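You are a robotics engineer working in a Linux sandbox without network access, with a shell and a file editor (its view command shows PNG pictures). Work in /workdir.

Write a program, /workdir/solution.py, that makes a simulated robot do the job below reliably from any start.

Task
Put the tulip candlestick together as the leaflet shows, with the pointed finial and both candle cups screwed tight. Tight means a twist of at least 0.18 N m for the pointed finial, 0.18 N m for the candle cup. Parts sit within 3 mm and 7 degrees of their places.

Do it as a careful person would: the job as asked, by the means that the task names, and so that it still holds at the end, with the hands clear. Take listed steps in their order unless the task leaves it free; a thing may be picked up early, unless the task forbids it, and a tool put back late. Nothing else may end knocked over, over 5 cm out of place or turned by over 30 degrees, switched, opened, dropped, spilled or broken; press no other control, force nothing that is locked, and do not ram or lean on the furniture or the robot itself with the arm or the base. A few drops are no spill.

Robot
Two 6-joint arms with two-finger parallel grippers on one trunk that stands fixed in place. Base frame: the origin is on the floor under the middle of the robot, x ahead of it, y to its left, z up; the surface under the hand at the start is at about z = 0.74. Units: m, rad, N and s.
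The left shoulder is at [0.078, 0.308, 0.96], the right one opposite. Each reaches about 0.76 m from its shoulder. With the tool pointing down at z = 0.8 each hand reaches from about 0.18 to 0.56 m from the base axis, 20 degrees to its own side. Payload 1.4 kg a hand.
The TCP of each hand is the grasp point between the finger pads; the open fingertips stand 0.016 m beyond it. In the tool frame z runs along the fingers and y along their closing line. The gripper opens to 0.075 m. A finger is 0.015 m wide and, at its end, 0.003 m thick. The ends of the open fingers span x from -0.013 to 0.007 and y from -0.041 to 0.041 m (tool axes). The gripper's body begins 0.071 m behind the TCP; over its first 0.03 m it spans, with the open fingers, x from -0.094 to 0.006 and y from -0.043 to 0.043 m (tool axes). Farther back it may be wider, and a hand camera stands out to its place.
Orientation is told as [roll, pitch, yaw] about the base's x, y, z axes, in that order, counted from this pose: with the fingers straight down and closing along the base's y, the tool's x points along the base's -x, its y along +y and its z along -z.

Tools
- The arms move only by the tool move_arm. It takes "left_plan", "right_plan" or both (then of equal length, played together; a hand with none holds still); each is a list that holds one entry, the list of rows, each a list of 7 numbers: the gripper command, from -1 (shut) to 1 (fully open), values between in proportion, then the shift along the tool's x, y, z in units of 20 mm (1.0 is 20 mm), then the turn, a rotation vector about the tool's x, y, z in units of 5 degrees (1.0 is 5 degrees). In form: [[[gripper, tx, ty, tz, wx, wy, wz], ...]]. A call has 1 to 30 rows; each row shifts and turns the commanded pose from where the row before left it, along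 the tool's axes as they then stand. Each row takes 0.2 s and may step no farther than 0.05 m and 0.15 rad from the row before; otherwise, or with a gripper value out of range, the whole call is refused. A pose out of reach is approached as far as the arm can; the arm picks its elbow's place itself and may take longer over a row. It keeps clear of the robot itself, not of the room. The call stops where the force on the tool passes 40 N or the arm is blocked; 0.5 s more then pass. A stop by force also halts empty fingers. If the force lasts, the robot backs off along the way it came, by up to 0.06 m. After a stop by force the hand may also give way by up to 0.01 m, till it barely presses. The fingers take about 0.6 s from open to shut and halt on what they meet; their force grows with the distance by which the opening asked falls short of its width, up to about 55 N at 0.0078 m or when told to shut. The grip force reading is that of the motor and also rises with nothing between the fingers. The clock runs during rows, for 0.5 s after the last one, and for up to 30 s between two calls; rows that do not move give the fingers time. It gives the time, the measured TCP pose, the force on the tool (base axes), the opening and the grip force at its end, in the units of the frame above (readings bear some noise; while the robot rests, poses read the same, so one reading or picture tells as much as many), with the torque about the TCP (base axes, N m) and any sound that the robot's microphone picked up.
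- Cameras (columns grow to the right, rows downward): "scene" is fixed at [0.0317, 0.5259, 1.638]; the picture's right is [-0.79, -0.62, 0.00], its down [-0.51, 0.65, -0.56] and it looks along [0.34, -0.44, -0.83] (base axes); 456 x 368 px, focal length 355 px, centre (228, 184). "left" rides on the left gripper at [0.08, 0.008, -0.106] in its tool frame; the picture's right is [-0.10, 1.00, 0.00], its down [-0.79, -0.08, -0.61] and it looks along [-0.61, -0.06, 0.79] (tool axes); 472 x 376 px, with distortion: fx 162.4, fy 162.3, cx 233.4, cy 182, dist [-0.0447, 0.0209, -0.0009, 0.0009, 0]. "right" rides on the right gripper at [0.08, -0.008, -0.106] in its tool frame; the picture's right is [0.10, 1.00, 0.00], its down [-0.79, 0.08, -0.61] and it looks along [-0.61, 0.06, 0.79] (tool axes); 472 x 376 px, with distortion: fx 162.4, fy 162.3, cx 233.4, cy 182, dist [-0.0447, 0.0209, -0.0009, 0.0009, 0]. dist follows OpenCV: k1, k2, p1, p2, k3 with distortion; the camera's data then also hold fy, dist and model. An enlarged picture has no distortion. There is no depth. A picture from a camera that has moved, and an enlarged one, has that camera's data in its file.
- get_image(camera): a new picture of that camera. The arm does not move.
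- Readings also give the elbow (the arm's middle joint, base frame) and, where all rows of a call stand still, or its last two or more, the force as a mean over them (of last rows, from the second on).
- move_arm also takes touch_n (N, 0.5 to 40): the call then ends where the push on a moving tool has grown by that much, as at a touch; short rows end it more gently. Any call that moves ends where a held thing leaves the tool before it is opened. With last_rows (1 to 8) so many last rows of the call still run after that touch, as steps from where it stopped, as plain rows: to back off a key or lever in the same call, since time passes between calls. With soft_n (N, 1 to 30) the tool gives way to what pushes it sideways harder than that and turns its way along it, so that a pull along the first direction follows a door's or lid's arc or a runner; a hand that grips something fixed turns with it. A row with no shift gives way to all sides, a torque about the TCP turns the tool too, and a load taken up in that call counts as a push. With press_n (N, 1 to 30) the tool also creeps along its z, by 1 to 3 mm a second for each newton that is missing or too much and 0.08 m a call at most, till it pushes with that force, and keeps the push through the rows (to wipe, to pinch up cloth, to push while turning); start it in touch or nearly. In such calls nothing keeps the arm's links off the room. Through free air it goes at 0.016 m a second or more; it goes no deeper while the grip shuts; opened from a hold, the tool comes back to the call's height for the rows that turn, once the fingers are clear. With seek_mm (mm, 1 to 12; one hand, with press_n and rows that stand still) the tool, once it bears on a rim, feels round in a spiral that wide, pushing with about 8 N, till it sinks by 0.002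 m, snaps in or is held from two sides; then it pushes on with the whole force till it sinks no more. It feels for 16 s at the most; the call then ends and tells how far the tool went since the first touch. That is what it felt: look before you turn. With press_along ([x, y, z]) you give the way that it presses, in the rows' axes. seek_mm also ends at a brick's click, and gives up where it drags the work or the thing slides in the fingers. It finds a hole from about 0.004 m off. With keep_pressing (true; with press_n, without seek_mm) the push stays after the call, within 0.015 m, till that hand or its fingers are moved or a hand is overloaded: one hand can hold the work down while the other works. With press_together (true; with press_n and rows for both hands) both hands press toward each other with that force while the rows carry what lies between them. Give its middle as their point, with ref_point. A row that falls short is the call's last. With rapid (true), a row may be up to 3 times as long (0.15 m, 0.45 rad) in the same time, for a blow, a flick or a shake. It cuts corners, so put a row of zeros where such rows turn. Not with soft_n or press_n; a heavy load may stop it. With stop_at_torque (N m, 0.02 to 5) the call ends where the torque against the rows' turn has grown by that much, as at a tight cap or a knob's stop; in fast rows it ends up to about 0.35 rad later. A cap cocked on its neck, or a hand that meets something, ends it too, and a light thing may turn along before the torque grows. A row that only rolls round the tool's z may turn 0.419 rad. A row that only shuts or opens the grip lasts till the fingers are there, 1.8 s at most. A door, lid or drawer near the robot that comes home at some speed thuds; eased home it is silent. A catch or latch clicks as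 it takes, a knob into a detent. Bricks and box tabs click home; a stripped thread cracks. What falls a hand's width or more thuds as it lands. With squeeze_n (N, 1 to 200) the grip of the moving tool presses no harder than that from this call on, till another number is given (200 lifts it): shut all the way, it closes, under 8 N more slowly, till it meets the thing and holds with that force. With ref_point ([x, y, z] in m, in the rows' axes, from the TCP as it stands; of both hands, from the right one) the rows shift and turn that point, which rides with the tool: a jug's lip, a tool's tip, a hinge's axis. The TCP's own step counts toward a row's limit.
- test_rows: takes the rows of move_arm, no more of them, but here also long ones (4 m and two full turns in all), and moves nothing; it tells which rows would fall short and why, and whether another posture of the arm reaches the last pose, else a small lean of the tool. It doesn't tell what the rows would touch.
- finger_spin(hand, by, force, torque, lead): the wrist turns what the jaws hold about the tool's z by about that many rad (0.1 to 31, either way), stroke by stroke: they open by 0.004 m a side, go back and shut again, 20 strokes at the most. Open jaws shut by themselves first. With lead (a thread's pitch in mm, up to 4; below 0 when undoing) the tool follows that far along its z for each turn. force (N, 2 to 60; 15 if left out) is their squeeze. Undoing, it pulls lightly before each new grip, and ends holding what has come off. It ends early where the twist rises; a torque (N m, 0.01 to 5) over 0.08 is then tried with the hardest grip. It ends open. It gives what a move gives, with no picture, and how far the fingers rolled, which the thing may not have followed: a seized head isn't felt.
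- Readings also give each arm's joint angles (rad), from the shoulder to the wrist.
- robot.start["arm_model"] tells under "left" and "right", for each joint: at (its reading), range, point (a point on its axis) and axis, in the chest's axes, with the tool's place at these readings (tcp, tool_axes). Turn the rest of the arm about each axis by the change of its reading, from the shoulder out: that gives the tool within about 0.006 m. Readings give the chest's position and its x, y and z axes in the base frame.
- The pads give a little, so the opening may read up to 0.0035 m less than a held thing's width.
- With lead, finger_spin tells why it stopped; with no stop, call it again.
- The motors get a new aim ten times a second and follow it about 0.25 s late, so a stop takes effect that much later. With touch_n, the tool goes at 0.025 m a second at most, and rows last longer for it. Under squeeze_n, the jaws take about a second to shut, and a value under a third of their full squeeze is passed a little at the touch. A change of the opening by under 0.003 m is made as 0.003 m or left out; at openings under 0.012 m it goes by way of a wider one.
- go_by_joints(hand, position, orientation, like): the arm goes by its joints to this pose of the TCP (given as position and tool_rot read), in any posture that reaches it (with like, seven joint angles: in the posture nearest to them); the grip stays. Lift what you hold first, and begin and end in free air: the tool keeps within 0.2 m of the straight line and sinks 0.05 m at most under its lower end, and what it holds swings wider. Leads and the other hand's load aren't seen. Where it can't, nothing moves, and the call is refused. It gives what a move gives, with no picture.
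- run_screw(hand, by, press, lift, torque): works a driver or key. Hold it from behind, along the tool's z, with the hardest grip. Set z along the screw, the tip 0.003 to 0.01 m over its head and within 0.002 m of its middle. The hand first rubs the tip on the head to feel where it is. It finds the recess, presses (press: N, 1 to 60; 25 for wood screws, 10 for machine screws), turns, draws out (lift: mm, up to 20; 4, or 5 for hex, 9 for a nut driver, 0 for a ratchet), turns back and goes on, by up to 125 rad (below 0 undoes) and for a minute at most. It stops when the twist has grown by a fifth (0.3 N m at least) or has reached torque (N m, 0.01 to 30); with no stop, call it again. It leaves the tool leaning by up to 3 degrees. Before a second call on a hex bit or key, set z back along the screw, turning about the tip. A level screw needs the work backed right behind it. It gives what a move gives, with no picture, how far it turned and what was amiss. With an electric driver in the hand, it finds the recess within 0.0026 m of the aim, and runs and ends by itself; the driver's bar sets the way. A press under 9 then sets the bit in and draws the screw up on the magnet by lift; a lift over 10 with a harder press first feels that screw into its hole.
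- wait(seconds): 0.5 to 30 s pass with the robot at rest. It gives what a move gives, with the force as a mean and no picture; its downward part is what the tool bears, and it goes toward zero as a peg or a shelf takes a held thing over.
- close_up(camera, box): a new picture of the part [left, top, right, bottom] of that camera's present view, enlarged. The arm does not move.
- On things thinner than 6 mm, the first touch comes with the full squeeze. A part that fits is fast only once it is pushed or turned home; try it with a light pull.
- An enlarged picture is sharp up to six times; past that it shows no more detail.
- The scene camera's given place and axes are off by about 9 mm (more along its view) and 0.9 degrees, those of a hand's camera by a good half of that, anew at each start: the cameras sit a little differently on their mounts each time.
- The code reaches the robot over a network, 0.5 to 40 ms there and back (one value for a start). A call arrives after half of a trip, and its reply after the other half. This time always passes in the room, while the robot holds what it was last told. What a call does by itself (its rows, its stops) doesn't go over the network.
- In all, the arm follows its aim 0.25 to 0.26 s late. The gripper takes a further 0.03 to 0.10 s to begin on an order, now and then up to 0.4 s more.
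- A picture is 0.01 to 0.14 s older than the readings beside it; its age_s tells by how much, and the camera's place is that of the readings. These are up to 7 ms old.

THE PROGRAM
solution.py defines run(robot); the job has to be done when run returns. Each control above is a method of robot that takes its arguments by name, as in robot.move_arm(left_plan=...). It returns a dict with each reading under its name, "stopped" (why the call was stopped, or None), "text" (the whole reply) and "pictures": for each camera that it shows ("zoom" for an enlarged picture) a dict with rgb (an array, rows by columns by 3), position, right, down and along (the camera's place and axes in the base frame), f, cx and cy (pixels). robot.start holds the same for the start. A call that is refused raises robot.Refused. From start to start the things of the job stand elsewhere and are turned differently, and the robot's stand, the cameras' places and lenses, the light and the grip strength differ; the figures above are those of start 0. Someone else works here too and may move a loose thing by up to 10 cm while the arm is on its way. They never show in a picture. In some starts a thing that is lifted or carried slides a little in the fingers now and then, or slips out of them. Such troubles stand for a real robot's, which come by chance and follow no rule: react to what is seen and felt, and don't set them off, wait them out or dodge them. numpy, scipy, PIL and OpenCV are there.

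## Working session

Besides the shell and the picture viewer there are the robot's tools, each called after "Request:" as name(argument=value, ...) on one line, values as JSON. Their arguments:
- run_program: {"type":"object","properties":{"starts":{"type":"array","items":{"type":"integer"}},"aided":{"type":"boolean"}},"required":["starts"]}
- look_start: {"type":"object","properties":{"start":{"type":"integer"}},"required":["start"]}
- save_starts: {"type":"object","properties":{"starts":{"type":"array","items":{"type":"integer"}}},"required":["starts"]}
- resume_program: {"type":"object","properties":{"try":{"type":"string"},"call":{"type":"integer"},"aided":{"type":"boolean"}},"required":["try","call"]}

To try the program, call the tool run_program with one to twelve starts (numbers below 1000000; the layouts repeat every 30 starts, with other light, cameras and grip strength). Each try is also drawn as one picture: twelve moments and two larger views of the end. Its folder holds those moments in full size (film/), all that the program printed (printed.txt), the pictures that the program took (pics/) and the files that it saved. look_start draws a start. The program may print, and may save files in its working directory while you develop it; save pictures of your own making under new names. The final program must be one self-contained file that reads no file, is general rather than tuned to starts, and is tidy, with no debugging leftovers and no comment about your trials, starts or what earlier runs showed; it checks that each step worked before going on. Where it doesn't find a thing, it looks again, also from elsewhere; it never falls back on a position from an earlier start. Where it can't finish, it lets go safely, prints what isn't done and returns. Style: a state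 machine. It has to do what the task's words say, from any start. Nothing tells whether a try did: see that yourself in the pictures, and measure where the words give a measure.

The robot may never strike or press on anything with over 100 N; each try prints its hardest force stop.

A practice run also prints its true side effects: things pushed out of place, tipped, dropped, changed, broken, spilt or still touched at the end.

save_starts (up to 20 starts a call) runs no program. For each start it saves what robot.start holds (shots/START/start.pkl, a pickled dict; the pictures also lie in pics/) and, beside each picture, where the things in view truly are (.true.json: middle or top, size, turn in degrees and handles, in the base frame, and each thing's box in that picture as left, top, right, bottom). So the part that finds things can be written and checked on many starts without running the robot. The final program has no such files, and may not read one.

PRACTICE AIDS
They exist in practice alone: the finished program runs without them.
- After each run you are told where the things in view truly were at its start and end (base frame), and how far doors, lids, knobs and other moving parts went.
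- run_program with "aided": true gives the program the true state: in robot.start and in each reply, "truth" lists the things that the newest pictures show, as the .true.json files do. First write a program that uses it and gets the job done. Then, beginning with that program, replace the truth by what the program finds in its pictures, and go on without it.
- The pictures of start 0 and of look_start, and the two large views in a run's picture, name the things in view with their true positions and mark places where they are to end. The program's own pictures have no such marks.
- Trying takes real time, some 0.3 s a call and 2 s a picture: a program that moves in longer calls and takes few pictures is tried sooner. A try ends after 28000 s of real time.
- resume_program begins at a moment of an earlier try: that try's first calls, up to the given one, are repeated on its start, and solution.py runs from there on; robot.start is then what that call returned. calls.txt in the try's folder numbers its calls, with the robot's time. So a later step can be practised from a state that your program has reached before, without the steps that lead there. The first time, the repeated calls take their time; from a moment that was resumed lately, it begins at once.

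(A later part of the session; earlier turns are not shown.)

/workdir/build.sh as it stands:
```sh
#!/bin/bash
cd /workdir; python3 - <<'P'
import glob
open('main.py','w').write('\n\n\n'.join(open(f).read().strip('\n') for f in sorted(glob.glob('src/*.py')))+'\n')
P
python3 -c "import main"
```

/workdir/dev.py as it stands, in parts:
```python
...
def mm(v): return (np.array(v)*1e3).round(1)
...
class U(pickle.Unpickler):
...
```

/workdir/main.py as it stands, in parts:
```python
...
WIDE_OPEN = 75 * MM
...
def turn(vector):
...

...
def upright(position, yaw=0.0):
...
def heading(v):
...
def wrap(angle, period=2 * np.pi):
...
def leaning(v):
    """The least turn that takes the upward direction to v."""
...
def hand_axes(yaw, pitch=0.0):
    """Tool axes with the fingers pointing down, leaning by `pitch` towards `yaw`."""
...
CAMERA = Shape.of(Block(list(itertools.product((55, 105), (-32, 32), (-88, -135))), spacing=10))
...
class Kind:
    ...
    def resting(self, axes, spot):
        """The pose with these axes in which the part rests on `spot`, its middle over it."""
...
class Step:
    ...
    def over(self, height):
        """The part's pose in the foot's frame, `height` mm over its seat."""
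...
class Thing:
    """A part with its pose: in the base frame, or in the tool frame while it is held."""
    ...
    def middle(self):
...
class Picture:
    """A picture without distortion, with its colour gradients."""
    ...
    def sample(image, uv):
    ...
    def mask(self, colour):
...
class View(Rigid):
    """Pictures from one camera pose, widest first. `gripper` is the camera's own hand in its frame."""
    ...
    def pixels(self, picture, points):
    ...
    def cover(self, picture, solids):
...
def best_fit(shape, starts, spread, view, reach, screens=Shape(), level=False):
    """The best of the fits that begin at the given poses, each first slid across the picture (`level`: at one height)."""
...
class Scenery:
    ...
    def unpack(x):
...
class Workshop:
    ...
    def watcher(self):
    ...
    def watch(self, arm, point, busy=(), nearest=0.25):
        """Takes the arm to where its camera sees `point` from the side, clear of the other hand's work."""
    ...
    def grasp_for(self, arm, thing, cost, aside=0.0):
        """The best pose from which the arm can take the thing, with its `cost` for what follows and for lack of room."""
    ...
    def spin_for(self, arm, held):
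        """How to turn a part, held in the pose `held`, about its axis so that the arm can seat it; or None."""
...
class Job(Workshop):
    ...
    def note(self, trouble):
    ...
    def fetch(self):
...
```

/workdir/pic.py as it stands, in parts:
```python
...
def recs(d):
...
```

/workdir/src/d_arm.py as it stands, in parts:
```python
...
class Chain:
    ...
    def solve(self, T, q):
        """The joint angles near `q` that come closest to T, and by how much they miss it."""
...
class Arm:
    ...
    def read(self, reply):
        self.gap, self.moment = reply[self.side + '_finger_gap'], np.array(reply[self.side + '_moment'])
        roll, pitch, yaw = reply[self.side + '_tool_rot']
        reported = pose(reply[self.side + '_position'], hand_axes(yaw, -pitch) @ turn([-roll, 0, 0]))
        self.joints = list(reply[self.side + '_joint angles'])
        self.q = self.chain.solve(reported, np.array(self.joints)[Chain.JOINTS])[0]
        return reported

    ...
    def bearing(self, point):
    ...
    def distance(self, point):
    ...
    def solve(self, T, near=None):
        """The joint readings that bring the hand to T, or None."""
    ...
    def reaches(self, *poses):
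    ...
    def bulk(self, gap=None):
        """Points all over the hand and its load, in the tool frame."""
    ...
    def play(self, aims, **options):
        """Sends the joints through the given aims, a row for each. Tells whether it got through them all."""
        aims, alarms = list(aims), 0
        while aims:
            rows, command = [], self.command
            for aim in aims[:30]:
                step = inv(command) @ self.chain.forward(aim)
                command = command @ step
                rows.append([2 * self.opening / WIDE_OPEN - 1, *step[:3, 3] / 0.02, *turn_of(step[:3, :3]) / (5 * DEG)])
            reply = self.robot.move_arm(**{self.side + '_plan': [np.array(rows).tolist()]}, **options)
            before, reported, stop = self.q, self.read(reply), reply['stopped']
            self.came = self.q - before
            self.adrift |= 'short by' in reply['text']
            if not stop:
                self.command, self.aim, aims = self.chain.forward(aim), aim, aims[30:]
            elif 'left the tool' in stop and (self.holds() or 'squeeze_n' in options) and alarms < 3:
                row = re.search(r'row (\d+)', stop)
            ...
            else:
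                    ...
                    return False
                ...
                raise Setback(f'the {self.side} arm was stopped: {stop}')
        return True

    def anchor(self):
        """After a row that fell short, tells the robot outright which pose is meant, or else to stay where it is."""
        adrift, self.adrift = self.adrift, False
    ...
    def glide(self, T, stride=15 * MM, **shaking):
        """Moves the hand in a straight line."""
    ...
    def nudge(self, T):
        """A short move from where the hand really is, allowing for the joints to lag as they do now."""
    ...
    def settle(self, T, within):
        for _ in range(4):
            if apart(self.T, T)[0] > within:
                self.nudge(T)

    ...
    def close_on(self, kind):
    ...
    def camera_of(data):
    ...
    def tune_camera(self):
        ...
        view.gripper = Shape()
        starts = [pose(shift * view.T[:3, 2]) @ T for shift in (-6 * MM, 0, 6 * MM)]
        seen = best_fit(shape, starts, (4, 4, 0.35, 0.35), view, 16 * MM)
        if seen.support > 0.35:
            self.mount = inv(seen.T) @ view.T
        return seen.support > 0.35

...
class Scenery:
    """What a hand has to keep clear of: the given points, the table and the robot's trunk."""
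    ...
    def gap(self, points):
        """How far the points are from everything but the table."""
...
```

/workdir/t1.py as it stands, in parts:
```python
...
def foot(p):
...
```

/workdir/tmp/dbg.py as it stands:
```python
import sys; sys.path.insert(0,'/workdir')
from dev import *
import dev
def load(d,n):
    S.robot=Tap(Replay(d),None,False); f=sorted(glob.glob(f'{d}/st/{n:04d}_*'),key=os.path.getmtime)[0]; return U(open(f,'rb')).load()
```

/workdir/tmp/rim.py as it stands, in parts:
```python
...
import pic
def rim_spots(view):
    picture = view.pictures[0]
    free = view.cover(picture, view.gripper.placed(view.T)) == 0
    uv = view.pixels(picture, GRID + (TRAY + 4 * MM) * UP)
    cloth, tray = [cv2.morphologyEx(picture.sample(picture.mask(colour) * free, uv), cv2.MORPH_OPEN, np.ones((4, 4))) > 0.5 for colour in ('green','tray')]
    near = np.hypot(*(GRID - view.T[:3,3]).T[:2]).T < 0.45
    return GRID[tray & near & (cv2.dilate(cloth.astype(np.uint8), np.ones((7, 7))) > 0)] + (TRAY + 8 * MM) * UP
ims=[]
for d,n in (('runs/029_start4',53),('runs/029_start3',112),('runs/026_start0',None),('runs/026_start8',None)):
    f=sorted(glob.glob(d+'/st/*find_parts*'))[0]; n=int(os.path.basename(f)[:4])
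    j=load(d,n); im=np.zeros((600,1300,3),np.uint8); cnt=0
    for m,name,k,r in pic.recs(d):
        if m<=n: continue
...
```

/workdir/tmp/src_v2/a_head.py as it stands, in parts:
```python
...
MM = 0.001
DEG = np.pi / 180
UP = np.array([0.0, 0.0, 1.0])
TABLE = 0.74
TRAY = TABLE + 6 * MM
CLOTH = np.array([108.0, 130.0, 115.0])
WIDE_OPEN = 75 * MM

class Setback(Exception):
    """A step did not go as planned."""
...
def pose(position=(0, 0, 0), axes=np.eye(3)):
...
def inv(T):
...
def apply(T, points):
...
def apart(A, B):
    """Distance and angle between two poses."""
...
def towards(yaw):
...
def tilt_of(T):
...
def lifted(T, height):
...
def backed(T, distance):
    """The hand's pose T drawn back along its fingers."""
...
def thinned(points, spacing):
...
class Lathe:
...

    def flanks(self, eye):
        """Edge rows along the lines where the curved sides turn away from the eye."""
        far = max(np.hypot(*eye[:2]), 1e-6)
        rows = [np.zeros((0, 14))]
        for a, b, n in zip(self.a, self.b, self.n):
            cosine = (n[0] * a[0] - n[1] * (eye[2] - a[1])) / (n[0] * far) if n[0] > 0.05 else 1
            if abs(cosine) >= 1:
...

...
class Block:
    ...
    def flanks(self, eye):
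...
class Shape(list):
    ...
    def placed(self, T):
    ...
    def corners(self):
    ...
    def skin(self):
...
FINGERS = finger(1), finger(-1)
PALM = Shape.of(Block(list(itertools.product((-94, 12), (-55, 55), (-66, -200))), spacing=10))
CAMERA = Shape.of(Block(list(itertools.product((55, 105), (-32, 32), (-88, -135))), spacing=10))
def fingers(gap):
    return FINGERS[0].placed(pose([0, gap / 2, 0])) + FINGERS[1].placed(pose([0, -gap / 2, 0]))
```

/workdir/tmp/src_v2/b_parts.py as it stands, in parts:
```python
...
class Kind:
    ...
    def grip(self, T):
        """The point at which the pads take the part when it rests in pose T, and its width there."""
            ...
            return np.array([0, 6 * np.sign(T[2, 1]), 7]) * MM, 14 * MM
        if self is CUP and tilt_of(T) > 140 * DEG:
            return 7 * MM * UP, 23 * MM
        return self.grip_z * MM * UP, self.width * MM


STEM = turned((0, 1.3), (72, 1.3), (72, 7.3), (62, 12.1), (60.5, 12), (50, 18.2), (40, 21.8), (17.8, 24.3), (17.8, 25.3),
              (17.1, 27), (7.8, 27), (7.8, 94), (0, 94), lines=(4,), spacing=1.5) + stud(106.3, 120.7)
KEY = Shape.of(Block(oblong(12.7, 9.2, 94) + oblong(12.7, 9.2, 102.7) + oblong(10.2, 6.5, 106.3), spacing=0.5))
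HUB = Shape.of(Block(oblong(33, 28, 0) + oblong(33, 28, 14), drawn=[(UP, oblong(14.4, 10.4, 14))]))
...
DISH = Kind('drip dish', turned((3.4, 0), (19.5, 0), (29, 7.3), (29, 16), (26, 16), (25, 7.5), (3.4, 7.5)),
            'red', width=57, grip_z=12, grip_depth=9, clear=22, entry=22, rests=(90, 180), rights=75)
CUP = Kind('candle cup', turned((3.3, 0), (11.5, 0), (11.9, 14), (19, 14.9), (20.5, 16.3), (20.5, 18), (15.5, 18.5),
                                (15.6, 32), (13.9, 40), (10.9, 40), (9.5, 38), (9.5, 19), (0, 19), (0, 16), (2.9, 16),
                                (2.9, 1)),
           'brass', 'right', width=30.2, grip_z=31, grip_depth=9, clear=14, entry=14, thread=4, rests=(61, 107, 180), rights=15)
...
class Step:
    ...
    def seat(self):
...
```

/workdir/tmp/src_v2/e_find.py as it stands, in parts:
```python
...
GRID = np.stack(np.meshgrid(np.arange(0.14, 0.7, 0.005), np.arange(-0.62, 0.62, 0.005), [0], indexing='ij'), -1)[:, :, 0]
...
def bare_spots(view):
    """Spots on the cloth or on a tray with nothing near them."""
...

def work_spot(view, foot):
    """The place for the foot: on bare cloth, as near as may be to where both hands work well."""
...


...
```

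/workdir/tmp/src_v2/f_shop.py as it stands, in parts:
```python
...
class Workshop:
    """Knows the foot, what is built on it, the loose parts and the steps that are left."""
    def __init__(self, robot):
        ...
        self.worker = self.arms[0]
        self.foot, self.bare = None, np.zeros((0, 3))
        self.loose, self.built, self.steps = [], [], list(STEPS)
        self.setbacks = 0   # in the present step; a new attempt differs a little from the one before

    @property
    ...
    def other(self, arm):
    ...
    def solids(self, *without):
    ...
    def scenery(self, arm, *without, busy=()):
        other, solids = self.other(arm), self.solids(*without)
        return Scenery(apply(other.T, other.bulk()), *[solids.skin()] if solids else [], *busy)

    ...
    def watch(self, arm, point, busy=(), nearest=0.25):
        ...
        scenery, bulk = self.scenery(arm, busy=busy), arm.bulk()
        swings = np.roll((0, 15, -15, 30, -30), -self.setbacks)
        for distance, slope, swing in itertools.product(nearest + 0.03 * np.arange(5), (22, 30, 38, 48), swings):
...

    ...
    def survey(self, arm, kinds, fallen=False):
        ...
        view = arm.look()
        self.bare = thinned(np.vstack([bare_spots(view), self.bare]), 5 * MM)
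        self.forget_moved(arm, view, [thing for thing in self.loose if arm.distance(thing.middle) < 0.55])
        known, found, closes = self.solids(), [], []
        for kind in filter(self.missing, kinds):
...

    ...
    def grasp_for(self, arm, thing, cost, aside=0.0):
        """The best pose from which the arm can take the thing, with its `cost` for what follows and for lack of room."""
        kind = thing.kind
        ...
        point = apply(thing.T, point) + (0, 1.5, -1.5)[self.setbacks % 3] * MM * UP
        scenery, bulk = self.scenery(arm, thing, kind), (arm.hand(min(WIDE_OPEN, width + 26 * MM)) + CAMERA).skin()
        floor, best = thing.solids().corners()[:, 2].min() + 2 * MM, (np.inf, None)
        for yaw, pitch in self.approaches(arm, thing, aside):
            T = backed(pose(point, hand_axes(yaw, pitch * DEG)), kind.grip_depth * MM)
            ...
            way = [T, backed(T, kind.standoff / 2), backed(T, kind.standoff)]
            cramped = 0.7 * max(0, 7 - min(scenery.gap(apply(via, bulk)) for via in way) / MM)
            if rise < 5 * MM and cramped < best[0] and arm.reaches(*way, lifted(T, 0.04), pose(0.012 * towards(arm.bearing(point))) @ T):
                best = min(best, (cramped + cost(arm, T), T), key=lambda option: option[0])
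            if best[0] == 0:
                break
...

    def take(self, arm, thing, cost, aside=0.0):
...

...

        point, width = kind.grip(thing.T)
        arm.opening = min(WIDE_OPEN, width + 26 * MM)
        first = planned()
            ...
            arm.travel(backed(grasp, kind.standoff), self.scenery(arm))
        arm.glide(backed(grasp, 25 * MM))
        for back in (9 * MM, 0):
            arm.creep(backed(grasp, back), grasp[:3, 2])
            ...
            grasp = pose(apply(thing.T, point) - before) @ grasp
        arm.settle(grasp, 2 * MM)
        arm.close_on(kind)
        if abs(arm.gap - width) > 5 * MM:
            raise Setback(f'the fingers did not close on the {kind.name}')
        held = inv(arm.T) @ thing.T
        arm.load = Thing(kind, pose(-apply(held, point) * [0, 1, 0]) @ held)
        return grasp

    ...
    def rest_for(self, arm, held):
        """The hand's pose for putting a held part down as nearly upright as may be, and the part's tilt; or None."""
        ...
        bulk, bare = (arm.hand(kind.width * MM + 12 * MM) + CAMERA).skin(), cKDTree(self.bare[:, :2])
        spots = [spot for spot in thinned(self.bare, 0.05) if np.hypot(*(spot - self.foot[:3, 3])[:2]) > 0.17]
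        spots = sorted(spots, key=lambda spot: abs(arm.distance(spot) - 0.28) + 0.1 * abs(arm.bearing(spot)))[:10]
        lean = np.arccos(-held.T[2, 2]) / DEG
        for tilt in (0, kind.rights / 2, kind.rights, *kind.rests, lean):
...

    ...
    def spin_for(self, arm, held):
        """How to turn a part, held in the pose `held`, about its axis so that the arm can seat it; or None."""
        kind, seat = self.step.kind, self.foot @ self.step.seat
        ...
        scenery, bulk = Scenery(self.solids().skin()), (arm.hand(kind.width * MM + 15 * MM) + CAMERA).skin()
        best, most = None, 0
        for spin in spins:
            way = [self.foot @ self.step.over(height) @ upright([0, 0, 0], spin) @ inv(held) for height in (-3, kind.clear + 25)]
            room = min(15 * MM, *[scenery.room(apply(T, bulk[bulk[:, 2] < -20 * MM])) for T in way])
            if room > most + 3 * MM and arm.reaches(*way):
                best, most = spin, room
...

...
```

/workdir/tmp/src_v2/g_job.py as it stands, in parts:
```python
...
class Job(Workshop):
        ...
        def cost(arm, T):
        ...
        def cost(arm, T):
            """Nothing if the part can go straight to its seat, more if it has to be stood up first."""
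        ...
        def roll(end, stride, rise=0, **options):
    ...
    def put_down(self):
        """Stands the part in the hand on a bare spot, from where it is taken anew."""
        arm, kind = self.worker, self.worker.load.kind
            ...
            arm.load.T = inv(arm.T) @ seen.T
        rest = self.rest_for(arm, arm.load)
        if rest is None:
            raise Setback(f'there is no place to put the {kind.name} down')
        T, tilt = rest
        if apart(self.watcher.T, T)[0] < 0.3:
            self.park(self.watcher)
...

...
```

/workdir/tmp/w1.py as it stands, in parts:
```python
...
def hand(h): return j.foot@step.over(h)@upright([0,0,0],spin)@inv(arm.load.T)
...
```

View /workdir/tmp/a.png

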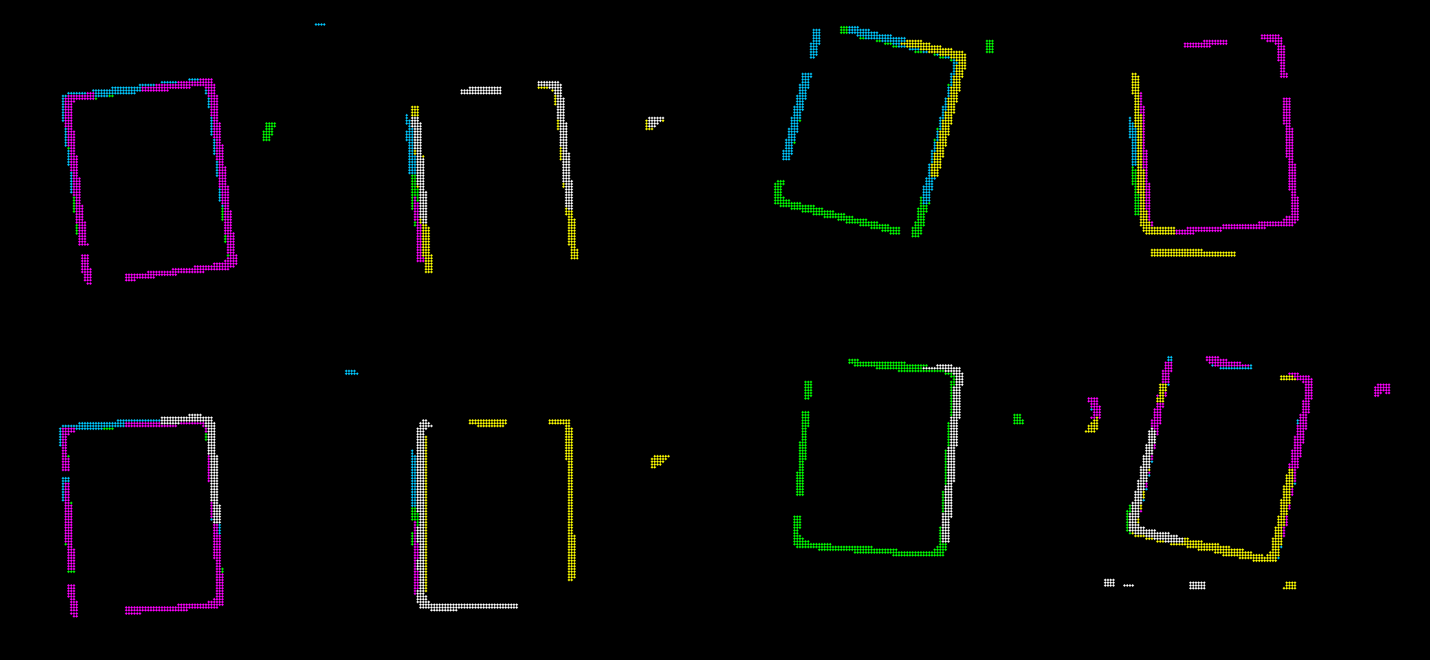

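```bash
cd /workdir; python3 - <<'E'
import re
def sub(f,a,b,n=1):
    s=open('src/'+f).read(); assert s.count(a)==n,(f,a,s.count(a)); open('src/'+f,'w').write(s.replace(a,b))
# A
sub('d_arm.py','''        starts = [pose(shift * view.T[:3, 2]) @ T for shift in (-6 * MM, 0, 6 * MM)]
        seen = best_fit(shape, starts, (4, 4, 0.35, 0.35), view, 16 * MM)
        if seen.support > 0.35:
            self.mount = inv(seen.T) @ view.T
        return seen.support > 0.35''','''        starts = [pose(shift * MM * view.T[:3, 2]) @ T for shift in range(-24, 25, 4)]
        seen = best_fit(shape, starts, (4, 4, 0.35, 0.35), view, 20 * MM)
        if seen.support > 0.38:
            self.mount = inv(seen.T) @ view.T
        return seen.support > 0.38''')
# B
sub('d_arm.py','''        self.gap, self.moment = reply[self.side + '_finger_gap'], np.array(reply[self.side + '_moment'])
''','''        self.gap, self.moment = reply[self.side + '_finger_gap'], reply[self.side + '_moment']
        self.pressing = np.linalg.norm(reply[self.side + '_wrist_force']) > 13
''')
sub('d_arm.py','''            if apart(self.T, T)[0] > within:
''','''            if apart(self.T, T)[0] > within and not self.pressing:
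''')
sub('d_arm.py','''                return True
            self.nudge(pose(-way''','''                return True
            if self.pressing and len(lefts) > 1 and lefts[-2] - lefts[-1] < 1 * MM:
                break
            self.nudge(pose(-way''')
# C
sub('a_head.py','''(-66, -200))), spacing=10))''','''(-66, -200))), spacing=6))''')
sub('e_find.py','''def work_spot(view, foot):''','''def rim_spots(view):
    """Points on top of the trays' rims."""
    picture = view.pictures[0]
    free = view.cover(picture, view.gripper.placed(view.T)) == 0
    uv = view.pixels(picture, GRID + (TRAY + RIM / 2) * UP)
    cloth, tray = [cv2.morphologyEx(picture.sample(picture.mask(colour) * free, uv), cv2.MORPH_OPEN, np.ones((5, 5))) > 0.5
                   for colour in ('green', 'tray')]
    near = np.linalg.norm((GRID - view.T[:3, 3])[..., :2], axis=2) < 0.35
    return GRID[near & tray & (cv2.dilate(cloth.astype(np.uint8), np.ones((5, 5))) > 0)] + (TRAY + RIM) * UP


def work_spot(view, foot):''')
sub('a_head.py','''TRAY = TABLE + 6 * MM
''','''TRAY = TABLE + 6 * MM
RIM = 8 * MM
''')
sub('f_shop.py','''        self.foot, self.bare = None, np.zeros((0, 3))
''','''        self.foot = self.origin = None
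        self.bare = self.rims = np.zeros((0, 3))
''')
sub('f_shop.py','''        self.setbacks = 0   # in the present step; a new attempt differs a little from the one before
''','''        self.setbacks, self.bad_grasps = 0, []   # in the present step; a new attempt differs from the ones before
''')
sub('f_shop.py','''Scenery(apply(other.T, other.bulk()), *[solids.skin()] if solids else [], *busy)''','''Scenery(apply(other.T, other.bulk()), self.rims, *[solids.skin()] if solids else [], *busy)''')
sub('f_shop.py','''        self.bare = thinned(np.vstack([bare_spots(view), self.bare]), 5 * MM)
''','''        self.bare = thinned(np.vstack([bare_spots(view), self.bare]), 5 * MM)
        self.rims = thinned(np.vstack([rim_spots(view), self.rims]), 5 * MM)
''')
# D
sub('a_head.py','''    def flanks(self, eye):
        return np.zeros((0, 14))
''','''    def flanks(self, eye):
        return np.zeros((0, 14))

    def contains(self, p):
        return (p @ self.planes[:, :3].T + self.planes[:, 3]).max(1) < 0
''')
sub('a_head.py','''    return FINGERS[0].placed(pose([0, gap / 2, 0])) + FINGERS[1].placed(pose([0, -gap / 2, 0]))
''','''    return FINGERS[0].placed(pose([0, gap / 2, 0])) + FINGERS[1].placed(pose([0, -gap / 2, 0]))


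def in_fingers(points, gap):
    """Whether any of the points (tool frame) lies inside a finger, or would if the hand were a little off."""
    points = np.vstack([points + [x * MM, 0, -1 * MM] for x in (-2, 2)])
    return any(solid.contains(apply(inv(place), points)).any() for solid, place in fingers(gap))
''')
sub('b_parts.py','''        if self is CUP and tilt_of(T) > 140 * DEG:
            return 7 * MM * UP, 23 * MM
''','''        if self is CUP and tilt_of(T) > 45 * DEG:
            return (3 * MM * UP, 23 * MM) if tilt_of(T) > 140 * DEG else (34 * MM * UP, 30 * MM)
''')
sub('f_shop.py','''        floor, best = thing.solids().corners()[:, 2].min() + 2 * MM, (np.inf, None)
''','''        corners = thing.solids().corners()
        floor, best = corners[:, 2].min() + 2 * MM, (np.inf, None)
''')
sub('f_shop.py','''            cramped = 0.7 * max(0, 7 - min(scenery.gap(apply(via, bulk)) for via in way) / MM)
            if rise < 5 * MM and cramped < best[0] and arm.reaches(*way, lifted(T, 0.04), pose(0.012 * towards(arm.bearing(point))) @ T):
                best = min(best, (cramped + cost(arm, T), T), key=lambda option: option[0])
''','''            risk = 0.7 * max(0, 7 - min(scenery.gap(apply(via, bulk)) for via in way) / MM)
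            risk += 3 * in_fingers(apply(inv(T), corners), width + 5 * MM)
            risk += sum(2 for bad in self.bad_grasps if np.less(apart(bad, T), (20 * MM, 14 * DEG)).all())
            way += [lifted(T, 0.04), pose(0.012 * towards(arm.bearing(point))) @ T]
            if rise < 5 * MM and risk < best[0] and arm.reaches(*way):
                best = min(best, (risk + cost(arm, T), T), key=lambda option: option[0])
''')
sub('f_shop.py','''with its `cost` for what follows and for lack of room."""''','''and its risk plus the `cost` of what follows."""''')
sub('f_shop.py','''        arm.glide(backed(grasp, 25 * MM))
''','''        self.bad_grasps.append(grasp)
        arm.glide(backed(grasp, 25 * MM))
''')
sub('f_shop.py','''        arm.settle(grasp, 2 * MM)
        arm.close_on(kind)
''','''        arm.settle(grasp, 2 * MM)
        if arm.pressing and apart(arm.T, grasp)[0] > 4 * MM:
            raise Setback(f'something keeps the hand from the {kind.name}')
        arm.close_on(kind)
''')
sub('f_shop.py','''        held = inv(arm.T) @ thing.T
''','''        self.bad_grasps.pop()
        self.origin, held = thing.T, inv(arm.T) @ thing.T
''')
sub('g_job.py','''        self.setbacks = 0
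        return self.next_step''','''        self.setbacks, self.bad_grasps = 0, []
        return self.next_step''')
# E
sub('f_shop.py','''        best, most = None, 0
''','''        best, most, watched_from = None, 0, -towards(self.other(arm).bearing(seat[:3, 3]))
''')
sub('f_shop.py','''            if room > most + 3 * MM and arm.reaches(*way):''','''            if room > most + 3 * MM and -way[0][:3, 2] @ watched_from < 0.35 and arm.reaches(*way):''')
sub('f_shop.py','''so that the arm can seat it; or None."""''','''so that the arm can seat it in plain view; or None."""''')
sub('f_shop.py','''np.roll((0, 15, -15, 30, -30), -self.setbacks)''','''(*np.roll((0, 15, -15, 30, -30), -self.setbacks), 45, -45)''')
# F
sub('f_shop.py','''        spots = [spot for spot in thinned(self.bare, 0.05) if np.hypot(*(spot - self.foot[:3, 3])[:2]) > 0.17]
        spots = sorted(spots, key=lambda spot: abs(arm.distance(spot) - 0.28) + 0.1 * abs(arm.bearing(spot)))[:10]
''','''        spots = thinned(self.bare, 0.015)
        rooms = scenery.tree.query(spots + 15 * MM * UP)[0] - min(kind.size, 40 * MM)
        merits = [min(room, 0.07) - abs(arm.distance(spot) - 0.28) / 3 - 0.03 * abs(arm.bearing(spot)) - (room < 25 * MM)
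                  for spot, room in zip(spots, rooms)]
        spots = thinned(spots[np.argsort(merits)[::-1]], 0.06)[:10]
''')
# G
sub('g_job.py','''        rest = self.rest_for(arm, arm.load)
        if rest is None:
            raise Setback(f'there is no place to put the {kind.name} down')
        T, tilt = rest
''','''        T, tilt = self.rest_for(arm, arm.load) or (self.origin @ inv(arm.load.T), tilt_of(self.origin) / DEG)
''')
sub('g_job.py','''"""Stands the part in the hand on a bare spot, from where it is taken anew."""''','''"""Stands the part in the hand on a bare spot, or else where it came from, to take it anew."""''')
E
./build.sh; ls tmp/*.py | tr '\n' ' '
```

```text
tmp/dbg.py tmp/fstat.py tmp/rim.py tmp/solution_v2.py tmp/tune.py tmp/w1.py tmp/w2.py 
```

```bash
cd /workdir; cat > tmp/chain.py <<'E'
# offline: can a part that has fallen anywhere be brought to its seat?
exec(open('/workdir/tmp/dbg.py').read())
import pic, collections
d=sys.argv[1]; N=int(sys.argv[2]); rng=np.random.default_rng(1)
def maps(d):
    f=sorted(glob.glob(d+'/st/*find_parts*'))[0]; n=int(os.path.basename(f)[:4]); j=load(d,n); out=[]
    for m,name,k,r in pic.recs(d):
        if m<=n: continue
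        if m>n+60: break
        if name=='get_image':
            a=[a for a in j.arms if a.side==k['camera']][0]; data=dev.unpack(dict(r))['pictures'][a.side]
            a.q=a.chain.solve(a.camera_of(data)@inv(a.given_mount),a.q)[0]
            if a.T[2,3]>0.97: out.append(rim_spots(View(a.T@a.mount,[Picture(data,a.balance)],a.hand().placed(inv(a.mount)))))
    return thinned(np.vstack(out),5*MM)
rims=maps(d); done=set()
class Stop(Exception): pass
for f in sorted(glob.glob(d+'/st/*_fetch.pkl')):
    n=int(os.path.basename(f)[:4]); j=U(open(f,'rb')).load(); kind=j.step.kind
    if kind in done or (len(sys.argv)>3 and kind.name.split()[-1] not in sys.argv[3:]): continue
    done.add(kind); res=collections.Counter(); t0=time.time()
    for trial in range(N):
        j=U(open(f,'rb')).load(); j.rims=rims; j.bad_grasps=[]
        for a in j.arms: a.pressing=False; a.q=a.goal=a.solve(pose(a.shoulder*[1,1,0]+[0.25,0,1.0],hand_axes(0,20*DEG)))
        thing=min((t for t in j.loose if t.kind is kind),key=lambda t:t.middle[0]); home=thing.middle; j.loose=[t for t in j.loose if t.kind is not kind]
        sc=j.scenery(j.arms[0])
        for _ in range(200):
            s=rng.uniform(0.1,1); p=home*(1-s)+s*j.foot[:3,3]+rng.normal(0,0.05,3)
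            ontray=any(cv2.pointPolygonTest(cv2.convexHull((rims[(rims[:,1]*sg>0.1)&(rims[:,0]>0.2)&(abs(rims[:,1])<0.58)][:,:2]*1e3).astype(np.int32)),(p[0]*1e3,p[1]*1e3),False)>0 for sg in(1,-1))
            p[2]=TRAY if ontray else TABLE
            tilt=rng.choice(kind.rests) if trial else 0
            T=kind.resting(turn(rng.uniform(0,7)*UP)@turn([tilt*DEG,0,0]),p) if trial else thing.T
            if not trial or p[0]>0.22 and sc.gap(apply(T,kind.shape.skin()))>6*MM: break
        j.loose.append(Thing(kind,T)); note=[]
        def take(arm,thing,cost,aside=0):
            c,G=j.grasp_for(arm,thing,cost)
            if G is None: raise Stop('reach')
            note.append(f'{arm.side[0]}{c:.1f}'); arm.load=Thing(kind,inv(G)@thing.T); arm.q=arm.goal=arm.solve(G); arm.gap=kind.width*MM
        j.take=take; j.lift_clear=lambda a:None; j.park=lambda a:None
        try:
            for rounds in range(5):
                j.fetch(); arm=j.worker; spin=j.spin_for(arm,arm.load.T)
                if spin is not None: break
                T2,tl=j.rest_for(arm,arm.load); part=Thing(kind,T2@arm.load.T); note.append(f't{tl:.0f}')
                if tl<=kind.rights: part.T=kind.resting(leaning(part.T[:3,2]).T@part.T[:3,:3],np.array([*part.middle[:2],part.solids().corners()[:,2].min()]))
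                j.loose.append(part); arm.load=None; arm.q=arm.goal=arm.solve(pose(arm.shoulder*[1,1,0]+[0.25,0,1.0],hand_axes(0,20*DEG)))
            else: raise Stop('loop')
            step=j.step; busy=[apply(j.foot@step.over(h)@upright([0,0,0],spin)@inv(arm.load.T),arm.bulk(WIDE_OPEN)) for h in (0,kind.clear/2,kind.clear+20)]
            j.watcher.travel=lambda *a:None
            j.watch(j.watcher,(j.foot@step.over(kind.entry))[:3,3],busy); r=f'ok{rounds}'
        except (Stop,Setback) as e: r=str(e)[:30]
        res[r]+=1
        if not trial or not r.startswith('ok') or any(float(x[1:])>=4 for x in note if x[0]!='t'): print('   ',kind.name,tilt,mm(p).astype(int),f'down {np.degrees(heading(-T[:3,2])):.0f}',r,' '.join(note))
    print(kind.name,dict(res),f'{time.time()-t0:.0f}s',flush=True)
E
timeout 570 python3 tmp/chain.py runs/026_start0 10
```

```text
    ball 0 [348 231 740] down -172 ok0 l0.0
ball {'ok0': 6, 'ok1': 4} 7s
    collar 0 [386 264 746] down 170 ok0 l0.0
    collar 90 [278 163 740] down 1 ok1 l4.0 t30 l0.0
    collar 90 [243 165 740] down 5 ok2 l4.0 t90 l1.3 t30 l0.0
    collar 90 [241 356 746] down -23 ok2 l4.0 t90 l1.3 t30 l0.0
collar {'ok0': 1, 'ok1': 7, 'ok2': 2} 16s
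    arm 0 [386 189 740] down -172 ok0 l0.0
    arm 90 [347 114 740] down 66 reach r1.2 t21
    arm 90 [325 133 740] down 78 reach r1.2 t21
    arm 90 [386 108 740] down -106 reach r4.1 t42
    arm 90 [294  88 740] down 107 reach l1.5 t90 r1.2 t21
arm {'ok0': 1, 'reach': 4, 'ok1': 4, 'ok3': 1} 13s
    finial 0 [379  89 740] down 121 ok0 l0.0
    finial 87 [438  50 740] down -52 ok0 l4.2
    finial 87 [286 102 740] down 126 ok2 r4.0 t87 r1.1 t9 r0.0
    finial 87 [395 210 740] down -135 ok1 l4.8 t9 l0.0
    finial 87 [329 273 746] down 155 ok1 l5.6 t9 l0.0
    finial 87 [332 115 740] down 73 ok0 r4.4
    finial 87 [348 139 740] down 154 ok2 r5.4 t87 r1.1 t9 r0.0
finial {'ok0': 4, 'ok1': 4, 'ok2': 2} 14s
    drip dish 0 [455 387 746] down 124 ok0 l0.0
    drip dish 180 [334 132 740] down 104 reach 
    drip dish 180 [402 338 746] down -152 reach 
    drip dish 180 [251  90 740] down -97 reach 
    drip dish 180 [386 361 746] down -156 reach 
drip dish {'ok0': 1, 'ok1': 5, 'reach': 4} 7s
    candle cup 0 [283 -54 740] down -147 ok0 r0.0
    candle cup 180 [ 242 -244  746] down 48 ok3 l4.2 t107 l6.7 t61 l1.0 t0 l0.0
    candle cup 180 [ 244 -264  746] down 6 ok3 l4.2 t107 l6.7 t61 l1.0 t0 l0.0
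    candle cup 180 [ 260 -160  746] down 134 ok3 r4.2 t107 l4.2 t107 l1.1 t8 l0.0
    candle cup 107 [ 285 -220  746] down -115 ok2 r4.2 t107 l1.7 t8 l0.0
    candle cup 107 [260 -24 740] down 175 ok1 r5.6 t15 r0.0
    candle cup 180 [291 -93 740] down 94 loop r7.9 t146 r4.5 t131 r7.6 t146 r4.2 t107 r7.2 t107
    candle cup 180 [277  93 740] down 27 ok2 r4.2 t107 r3.7 t61 r0.0
candle cup {'ok0': 1, 'ok3': 3, 'ok2': 3, 'ok1': 2, 'loop': 1} 44s
    candle 0 [370  27 740] down 81 ok0 r0.0
    candle 90 [ 412 -209  746] down -81 ok0 l4.4
    candle 90 [345 -92 740] down 168 ok1 r5.2 t5 r0.0
    candle 90 [ 410 -228  746] down -122 ok1 r8.2 t90 r0.0
    candle 90 [ 344 -154  746] down -20 ok1 r4.4 t5 r0.0
    candle 90 [ 389 -162  746] down -132 ok2 r6.7 t120 r4.0 t90 r0.0
    candle 90 [ 258 -208  746] down 32 loop r4.0 t90 r4.0 t90 r4.0 t90 r4.0 t90 r4.0 t90
    candle 90 [449 -31 740] down -175 ok2 r8.0 t90 r2.0 t5 r0.0
    candle 90 [282 -68 740] down -8 ok1 r7.3 t90 r0.0
candle {'ok0': 2, 'ok1': 5, 'ok2': 2, 'loop': 1} 16s
    shade 0 [ 383 -206  746] down 55 ok0 r0.0/workdir/main.py:1338: RuntimeWarning: invalid value encountered in arccos
  lean = np.arccos(-held.T[2, 2]) / DEG
Traceback (most recent call last):
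  File "/workdir/tmp/chain.py", line 41, in <module>
    j.fetch(); arm=j.worker; spin=j.spin_for(arm,arm.load.T)
    ~~~~~~~^^
  File "/workdir/main.py", line 1591, in fetch
    price = self.grasp_for(near, thing, cost)[0]
            ~~~~~~~~~~~~~~^^^^^^^^^^^^^^^^^^^
  File "/workdir/main.py", line 1279, in grasp_for
    best = min(best, (risk + cost(arm, T), T), key=lambda option: option[0])
                             ~~~~^^^^^^^^
  File "/workdir/main.py", line 1587, in cost
    rest = self.rest_for(arm, held)
  File "/workdir/main.py", line 1349, in rest_for
    if (handy and bare.query(corners[:, :2])[0].max() < 40 * MM and scenery.gap(corners) > 30 * MM
                  ~~~~~~~~~~^^^^^^^^^^^^^^^^
  File "scipy/spatial/_ckdtree.pyx", line 794, in scipy.spatial._ckdtree.cKDTree.query
ValueError: 'x' must be finite, check for nan or inf values
```

```bash
cd /workdir; python3 - <<'E'
def sub(f,a,b,n=1):
    s=open('src/'+f).read(); assert s.count(a)==n,(f,a,s.count(a)); open('src/'+f,'w').write(s.replace(a,b))
sub('f_shop.py','lean = np.arccos(-held.T[2, 2]) / DEG','lean = 180 - tilt_of(held.T) / DEG')
sub('b_parts.py','rests=(90, 180), rights=75)','rests=(90, 180), rights=100)')
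sub('b_parts.py','''        if self is CUP and tilt_of(T) > 45 * DEG:''','''        if self is DISH and tilt_of(T) > 140 * DEG:
            return 8 * MM * UP, self.width * MM
        if self is CUP and tilt_of(T) > 45 * DEG:''')
E
./build.sh; cat > tmp/patch_verbose.py <<'E'
import inspect,textwrap
src=textwrap.dedent(inspect.getsource(Workshop.grasp_for)).replace("        way += [","        inf=in_fingers(apply(inv(T), corners), width + 5 * MM); gp=min(scenery.gap(apply(via, bulk)) for via in way)\n        way += [").replace("        if rise < 5 * MM and risk","        if VERB[0]: print(arm.side[0],f'yaw {np.degrees(wrap(yaw)):.0f} pitch {pitch} rise {rise*1e3:.0f} gap {gp*1e3:.0f} fing {inf}',[int(arm.reaches(w)) for w in way],arm.reaches(*way) and round(cost(arm,T),1))\n        if rise < 5 * MM and risk")
M.VERB=VERB=[0]; exec(src,vars(M)); Workshop.grasp_for=M.grasp_for
E
sed -e "s#^rims=maps(d)#exec(open('/workdir/tmp/patch_verbose.py').read())\nrims=maps(d)#" -e "s#j.fetch(); arm#VERB[0]=(trial,rounds)==eval(os.environ['V']); VERB[0] and print(mm(j.loose[-1].T[:3,3]),np.degrees(heading(j.loose[-1].T[:3,0]))); j.fetch(); arm#" tmp/chain.py > tmp/chainv.py; V='(1,1)' python3 tmp/chainv.py runs/026_start0 3 arm;  V='(1,0)' python3 tmp/chainv.py runs/026_start0 2 candle
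```

```text
    arm 0 [403 157 740] down -172 ok0 l0.0
[ 580. -500.  740.] 69.87937187347629
r yaw -110 pitch 12 rise 0 gap 80 fing False [0, 0, 0, 0, 0] False
r yaw -110 pitch 20 rise 1 gap 68 fing False [0, 0, 0, 0, 0] False
r yaw -110 pitch 28 rise 1 gap 58 fing False [0, 0, 0, 0, 0] False
r yaw -110 pitch 35 rise 2 gap 51 fing False [0, 0, 0, 0, 0] False
r yaw -110 pitch 0 rise 0 gap 80 fing False [0, 0, 0, 0, 0] False
r yaw -110 pitch -12 rise 0 gap 80 fing False [0, 0, 0, 0, 0] False
r yaw 70 pitch 12 rise 0 gap 76 fing False [0, 0, 0, 0, 0] False
r yaw 70 pitch 20 rise 1 gap 80 fing False [0, 0, 0, 0, 0] False
r yaw 70 pitch 28 rise 1 gap 80 fing False [0, 0, 0, 0, 0] False
r yaw 70 pitch 35 rise 2 gap 80 fing False [0, 0, 0, 0, 0] False
r yaw 70 pitch 0 rise 0 gap 64 fing False [0, 0, 0, 0, 0] False
r yaw 70 pitch -12 rise 0 gap 50 fing False [0, 0, 0, 0, 0] False
l yaw -110 pitch 12 rise 0 gap 80 fing False [0, 0, 0, 0, 0] False
l yaw -110 pitch 20 rise 1 gap 68 fing False [0, 0, 0, 0, 0] False
l yaw -110 pitch 28 rise 1 gap 58 fing False [0, 0, 0, 0, 0] False
l yaw -110 pitch 35 rise 2 gap 51 fing False [0, 0, 0, 0, 0] False
l yaw -110 pitch 0 rise 0 gap 80 fing False [0, 0, 0, 0, 0] False
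l yaw -110 pitch -12 rise 0 gap 80 fing False [0, 0, 0, 0, 0] False
l yaw 70 pitch 12 rise 0 gap 76 fing False [0, 0, 0, 0, 0] False
l yaw 70 pitch 20 rise 1 gap 80 fing False [0, 0, 0, 0, 0] False
l yaw 70 pitch 28 rise 1 gap 80 fing False [0, 0, 0, 0, 0] False
l yaw 70 pitch 35 rise 2 gap 80 fing False [0, 0, 0, 0, 0] False
l yaw 70 pitch 0 rise 0 gap 64 fing False [0, 0, 0, 0, 0] False
l yaw 70 pitch -12 rise 0 gap 50 fing False [0, 0, 0, 0, 0] False
r yaw -110 pitch 12 rise 0 gap 80 fing False [0, 0, 0, 0, 0] False
r yaw -110 pitch 20 rise 1 gap 68 fing False [0, 0, 0, 0, 0] False
r yaw -110 pitch 28 rise 1 gap 58 fing False [0, 0, 0, 0, 0] False
r yaw -110 pitch 35 rise 2 gap 51 fing False [0, 0, 0, 0, 0] False
r yaw -110 pitch 0 rise 0 gap 80 fing False [0, 0, 0, 0, 0] False
r yaw -110 pitch -12 rise 0 gap 80 fing False [0, 0, 0, 0, 0] False
r yaw 70 pitch 12 rise 0 gap 76 fing False [0, 0, 0, 0, 0] False
r yaw 70 pitch 20 rise 1 gap 80 fing False [0, 0, 0, 0, 0] False
r yaw 70 pitch 28 rise 1 gap 80 fing False [0, 0, 0, 0, 0] False
r yaw 70 pitch 35 rise 2 gap 80 fing False [0, 0, 0, 0, 0] False
r yaw 70 pitch 0 rise 0 gap 64 fing False [0, 0, 0, 0, 0] False
r yaw 70 pitch -12 rise 0 gap 50 fing False [0, 0, 0, 0, 0] False
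    arm 90 [254  19 740] down 154 reach r1.2 t21
arm {'ok0': 1, 'reach': 1, 'ok1': 1} 3s
    candle 0 [393 -64 740] down 81 ok0 r0.0
[366.3 136.3 748.9] -48.495348703767114
l yaw -138 pitch -46 rise 11 gap -12 fing False [1, 1, 1, 1, 1] 0
l yaw 42 pitch 46 rise 4 gap 0 fing False [1, 1, 1, 1, 1] 0
l yaw -138 pitch -41 rise 3 gap -3 fing False [1, 1, 1, 1, 1] 1.0
l yaw 42 pitch 41 rise 4 gap 1 fing False [1, 1, 1, 1, 1] 1.0
l yaw -138 pitch -35 rise 3 gap 1 fing False [1, 1, 1, 1, 1] 1.0
l yaw 42 pitch 35 rise 4 gap 1 fing False [1, 1, 1, 1, 1] 1.0
l yaw -138 pitch -28 rise 3 gap 1 fing False [1, 1, 1, 1, 1] 1.1
l yaw 42 pitch 28 rise 4 gap 1 fing False [1, 1, 1, 1, 1] 1.1
l yaw -138 pitch -15 rise 3 gap 1 fing False [1, 1, 1, 1, 1] 4.0
l yaw 42 pitch 15 rise 3 gap 0 fing False [1, 1, 1, 1, 1] 4.0
l yaw -138 pitch 0 rise 2 gap 1 fing False [1, 1, 1, 1, 1] 4.0
l yaw 42 pitch 0 rise 2 gap 1 fing False [1, 1, 1, 1, 1] 4.0
l yaw -138 pitch 15 rise 3 gap 0 fing False [1, 1, 1, 1, 1] 4.0
l yaw 42 pitch -15 rise 3 gap 1 fing False [1, 1, 1, 1, 1] 4.0
l yaw -138 pitch 30 rise 4 gap 1 fing False [1, 1, 0, 1, 1] False
l yaw 42 pitch -30 rise 3 gap 2 fing False [1, 1, 1, 1, 1] 4.0
r yaw -138 pitch -46 rise 11 gap -12 fing False [0, 0, 0, 0, 0] False
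r yaw 42 pitch 46 rise 4 gap 0 fing False [1, 1, 1, 1, 1] 0
r yaw -138 pitch -41 rise 3 gap -3 fing False [0, 0, 0, 0, 0] False
r yaw 42 pitch 41 rise 4 gap 1 fing False [1, 1, 1, 1, 1] 1.0
r yaw -138 pitch -35 rise 3 gap 1 fing False [0, 0, 0, 0, 0] False
r yaw 42 pitch 35 rise 4 gap 1 fing False [1, 1, 1, 1, 1] 1.0
r yaw -138 pitch -28 rise 3 gap 1 fing False [0, 0, 0, 0, 0] False
r yaw 42 pitch 28 rise 4 gap 1 fing False [1, 1, 1, 1, 1] 1.1
r yaw -138 pitch -15 rise 3 gap 1 fing False [0, 0, 0, 0, 0] False
r yaw 42 pitch 15 rise 3 gap 0 fing False [1, 1, 1, 1, 1] 4.0
r yaw -138 pitch 0 rise 2 gap 1 fing False [0, 0, 0, 0, 0] False
r yaw 42 pitch 0 rise 2 gap 1 fing False [0, 0, 0, 0, 0] False
r yaw -138 pitch 15 rise 3 gap 0 fing False [0, 0, 0, 0, 0] False
r yaw 42 pitch -15 rise 3 gap 1 fing False [0, 0, 0, 0, 0] False
r yaw -138 pitch 30 rise 4 gap 1 fing False [0, 0, 0, 0, 0] False
r yaw 42 pitch -30 rise 3 gap 2 fing False [0, 0, 0, 0, 0] False
l yaw -138 pitch -46 rise 11 gap -12 fing False [1, 1, 1, 1, 1] 0
l yaw 42 pitch 46 rise 4 gap 0 fing False [1, 1, 1, 1, 1] 0
l yaw -138 pitch -41 rise 3 gap -3 fing False [1, 1, 1, 1, 1] 1.0
l yaw 42 pitch 41 rise 4 gap 1 fing False [1, 1, 1, 1, 1] 1.0
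l yaw -138 pitch -35 rise 3 gap 1 fing False [1, 1, 1, 1, 1] 1.0
l yaw 42 pitch 35 rise 4 gap 1 fing False [1, 1, 1, 1, 1] 1.0
l yaw -138 pitch -28 rise 3 gap 1 fing False [1, 1, 1, 1, 1] 1.1
l yaw 42 pitch 28 rise 4 gap 1 fing False [1, 1, 1, 1, 1] 1.1
l yaw -138 pitch -15 rise 3 gap 1 fing False [1, 1, 1, 1, 1] 4.0
l yaw 42 pitch 15 rise 3 gap 0 fing False [1, 1, 1, 1, 1] 4.0
l yaw -138 pitch 0 rise 2 gap 1 fing False [1, 1, 1, 1, 1] 4.0
l yaw 42 pitch 0 rise 2 gap 1 fing False [1, 1, 1, 1, 1] 4.0
l yaw -138 pitch 15 rise 3 gap 0 fing False [1, 1, 1, 1, 1] 4.0
l yaw 42 pitch -15 rise 3 gap 1 fing False [1, 1, 1, 1, 1] 4.0
l yaw -138 pitch 30 rise 4 gap 1 fing False [1, 1, 0, 1, 1] False
l yaw 42 pitch -30 rise 3 gap 2 fing False [1, 1, 1, 1, 1] 4.0
    candle 90 [342 115 740] down 42 ok0 l4.6
candle {'ok0': 2} 4s
```

```bash
cd /workdir; python3 - <<'E'
def sub(f,a,b,n=1):
    s=open('src/'+f).read(); assert s.count(a)==n,(f,a,s.count(a)); open('src/'+f,'w').write(s.replace(a,b))
sub('f_shop.py','''        spots = thinned(self.bare, 0.015)
''','''        spots = thinned(self.bare[np.hypot(*(self.bare - arm.shoulder).T[:2]) < 0.46], 0.015)
''')
sub('f_shop.py','''scenery.gap(corners) > 30 * MM
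                        and scenery.gap(apply(T, bulk)) > 15 * MM''','''scenery.gap(corners) > 20 * MM
                        and scenery.gap(apply(T, bulk)) > 10 * MM''')
sub('f_shop.py','''0.06)[:10]''','''0.05)[:14]''')
sub('f_shop.py','''(arm.hand(min(WIDE_OPEN, width + 26 * MM)) + CAMERA).skin()''','''(arm.hand(kind.opening(thing.T)) + CAMERA).skin()''')
sub('f_shop.py','''arm.opening = min(WIDE_OPEN, width + 26 * MM)''','''arm.opening = kind.opening(thing.T)''')
sub('b_parts.py','''        return self.grip_z * MM * UP, self.width * MM
''','''        return self.grip_z * MM * UP, self.width * MM

    def opening(self, T):
        """How far to open for it: less if it has fallen over, as it may then lie close to other things."""
        return min(WIDE_OPEN, self.grip(T)[1] + (26 if tilt_of(T) < 45 * DEG else 15) * MM)
''')
E
./build.sh; timeout 570 python3 tmp/chain.py runs/026_start0 12 2>&1 | grep -v ' ok[0-2] '
```

```text
ball {'ok0': 8, 'ok1': 4} 6s
collar {'ok0': 3, 'ok1': 5, 'ok2': 4} 19s
    arm 90 [442 173 740] down -79 loop l1.5 t90 l1.5 t90 l1.5 t90 l1.5 t90 l1.5 t90
    arm 90 [396 171 740] down -127 loop l1.5 t90 l1.5 t90 l1.5 t90 l1.5 t90 l1.5 t90
arm {'ok0': 1, 'ok1': 9, 'loop': 2} 20s
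    finial 87 [286 102 740] down 126 loop r4.0 t87 r4.0 t87 r4.0 t87 r4.0 t87 r4.0 t87
finial {'ok0': 4, 'ok1': 6, 'loop': 1, 'ok2': 1} 16s
drip dish {'ok0': 2, 'ok1': 10} 17s
    candle cup 180 [315 -81 740] down 119 ok3 l6.4 t107 l6.7 t61 l1.0 t0 l0.0
    candle cup 180 [ 266 -228  746] down 13 ok3 l4.2 t107 l6.7 t61 l1.0 t0 l0.0
    candle cup 180 [258 -73 740] down -148 ok3 l4.2 t107 l6.7 t61 l1.0 t0 l0.0
candle cup {'ok0': 3, 'ok3': 3, 'ok1': 2, 'ok2': 4} 46s
    candle 90 [ 258 -208  746] down 32 loop r4.0 t90 r4.0 t90 r4.0 t90 r4.0 t90 r4.0 t90
    candle 90 [334 -93 740] down -164 loop l8.1 t90 l4.0 t90 l4.0 t90 l4.0 t90 l4.0 t90
candle {'ok0': 3, 'ok1': 6, 'ok2': 1, 'loop': 2} 18s
shade {'ok0': 5, 'ok1': 5, 'ok2': 2} 22s
```

```bash
cd /workdir; sed -e "s#^rims=maps(d)#exec(open('/workdir/tmp/patch_verbose.py').read())\nrims=maps(d)#" -e "s#j.fetch(); arm#VERB[0]=rounds==4; VERB[0] and print(mm(j.loose[-1].T[:3,3]),np.degrees(heading(j.loose[-1].T[:3,0]))); j.fetch(); VERB[0] and sys.exit(); arm#" tmp/chain.py > tmp/chainv.py; for k in arm finial candle; do python3 tmp/chainv.py runs/026_start0 25 $k | grep -v -e ' ok[0-9] ' -e '\[0, 0, 0, 0, 0\]' | awk '!s[$0]++' | head -22; done
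```

```text
[291.7 142.3 769.6] 169.5563066564557
l yaw -10 pitch 0 rise 0 gap 50 fing False [1, 1, 1, 1, 1] 1.5
l yaw -10 pitch 12 rise 0 gap 35 fing False [1, 1, 1, 1, 1] 1.5
l yaw -10 pitch 24 rise 0 gap 0 fing False [1, 1, 1, 1, 1] 1.5
l yaw -10 pitch -12 rise 0 gap 48 fing False [1, 1, 1, 1, 1] 4.0
r yaw -10 pitch 0 rise 0 gap 43 fing False [1, 1, 0, 1, 1] False
r yaw -10 pitch 12 rise 0 gap 35 fing False [1, 1, 1, 1, 1] 4.0
r yaw -10 pitch 24 rise 0 gap 0 fing False [1, 1, 0, 1, 1] False
r yaw 170 pitch 0 rise 0 gap 38 fing False [1, 1, 1, 1, 1] inf
r yaw 170 pitch 12 rise 0 gap 37 fing False [1, 1, 0, 1, 1] False
r yaw 170 pitch 24 rise 0 gap 50 fing False [1, 0, 0, 0, 0] False
r yaw 170 pitch -12 rise 0 gap 36 fing False [1, 1, 1, 1, 1] 4.0
[351.8 343.  759.9] -82.0596422049332
l yaw 8 pitch 28 rise 0 gap 21 fing False [0, 0, 0, 1, 1] False
l yaw 8 pitch 15 rise 0 gap 55 fing False [1, 1, 1, 1, 1] 4.0
l yaw 8 pitch 0 rise 0 gap 63 fing False [1, 1, 1, 1, 1] 4.0
l yaw 8 pitch -15 rise 0 gap 53 fing False [1, 1, 1, 1, 1] 4.0
l yaw 8 pitch -30 rise 0 gap 23 fing False [1, 1, 1, 1, 1] 4.0
[356.4 361.2 754.9] -78.83096011196633
l yaw 11 pitch 15 rise 3 gap 43 fing False [1, 1, 1, 1, 1] 4.0
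l yaw 11 pitch 0 rise 2 gap 80 fing False [1, 1, 1, 1, 1] 4.0
l yaw 11 pitch -15 rise 3 gap 79 fing False [1, 1, 1, 1, 1] 4.0
l yaw 11 pitch -30 rise 3 gap 65 fing False [1, 1, 1, 1, 1] 4.0
```

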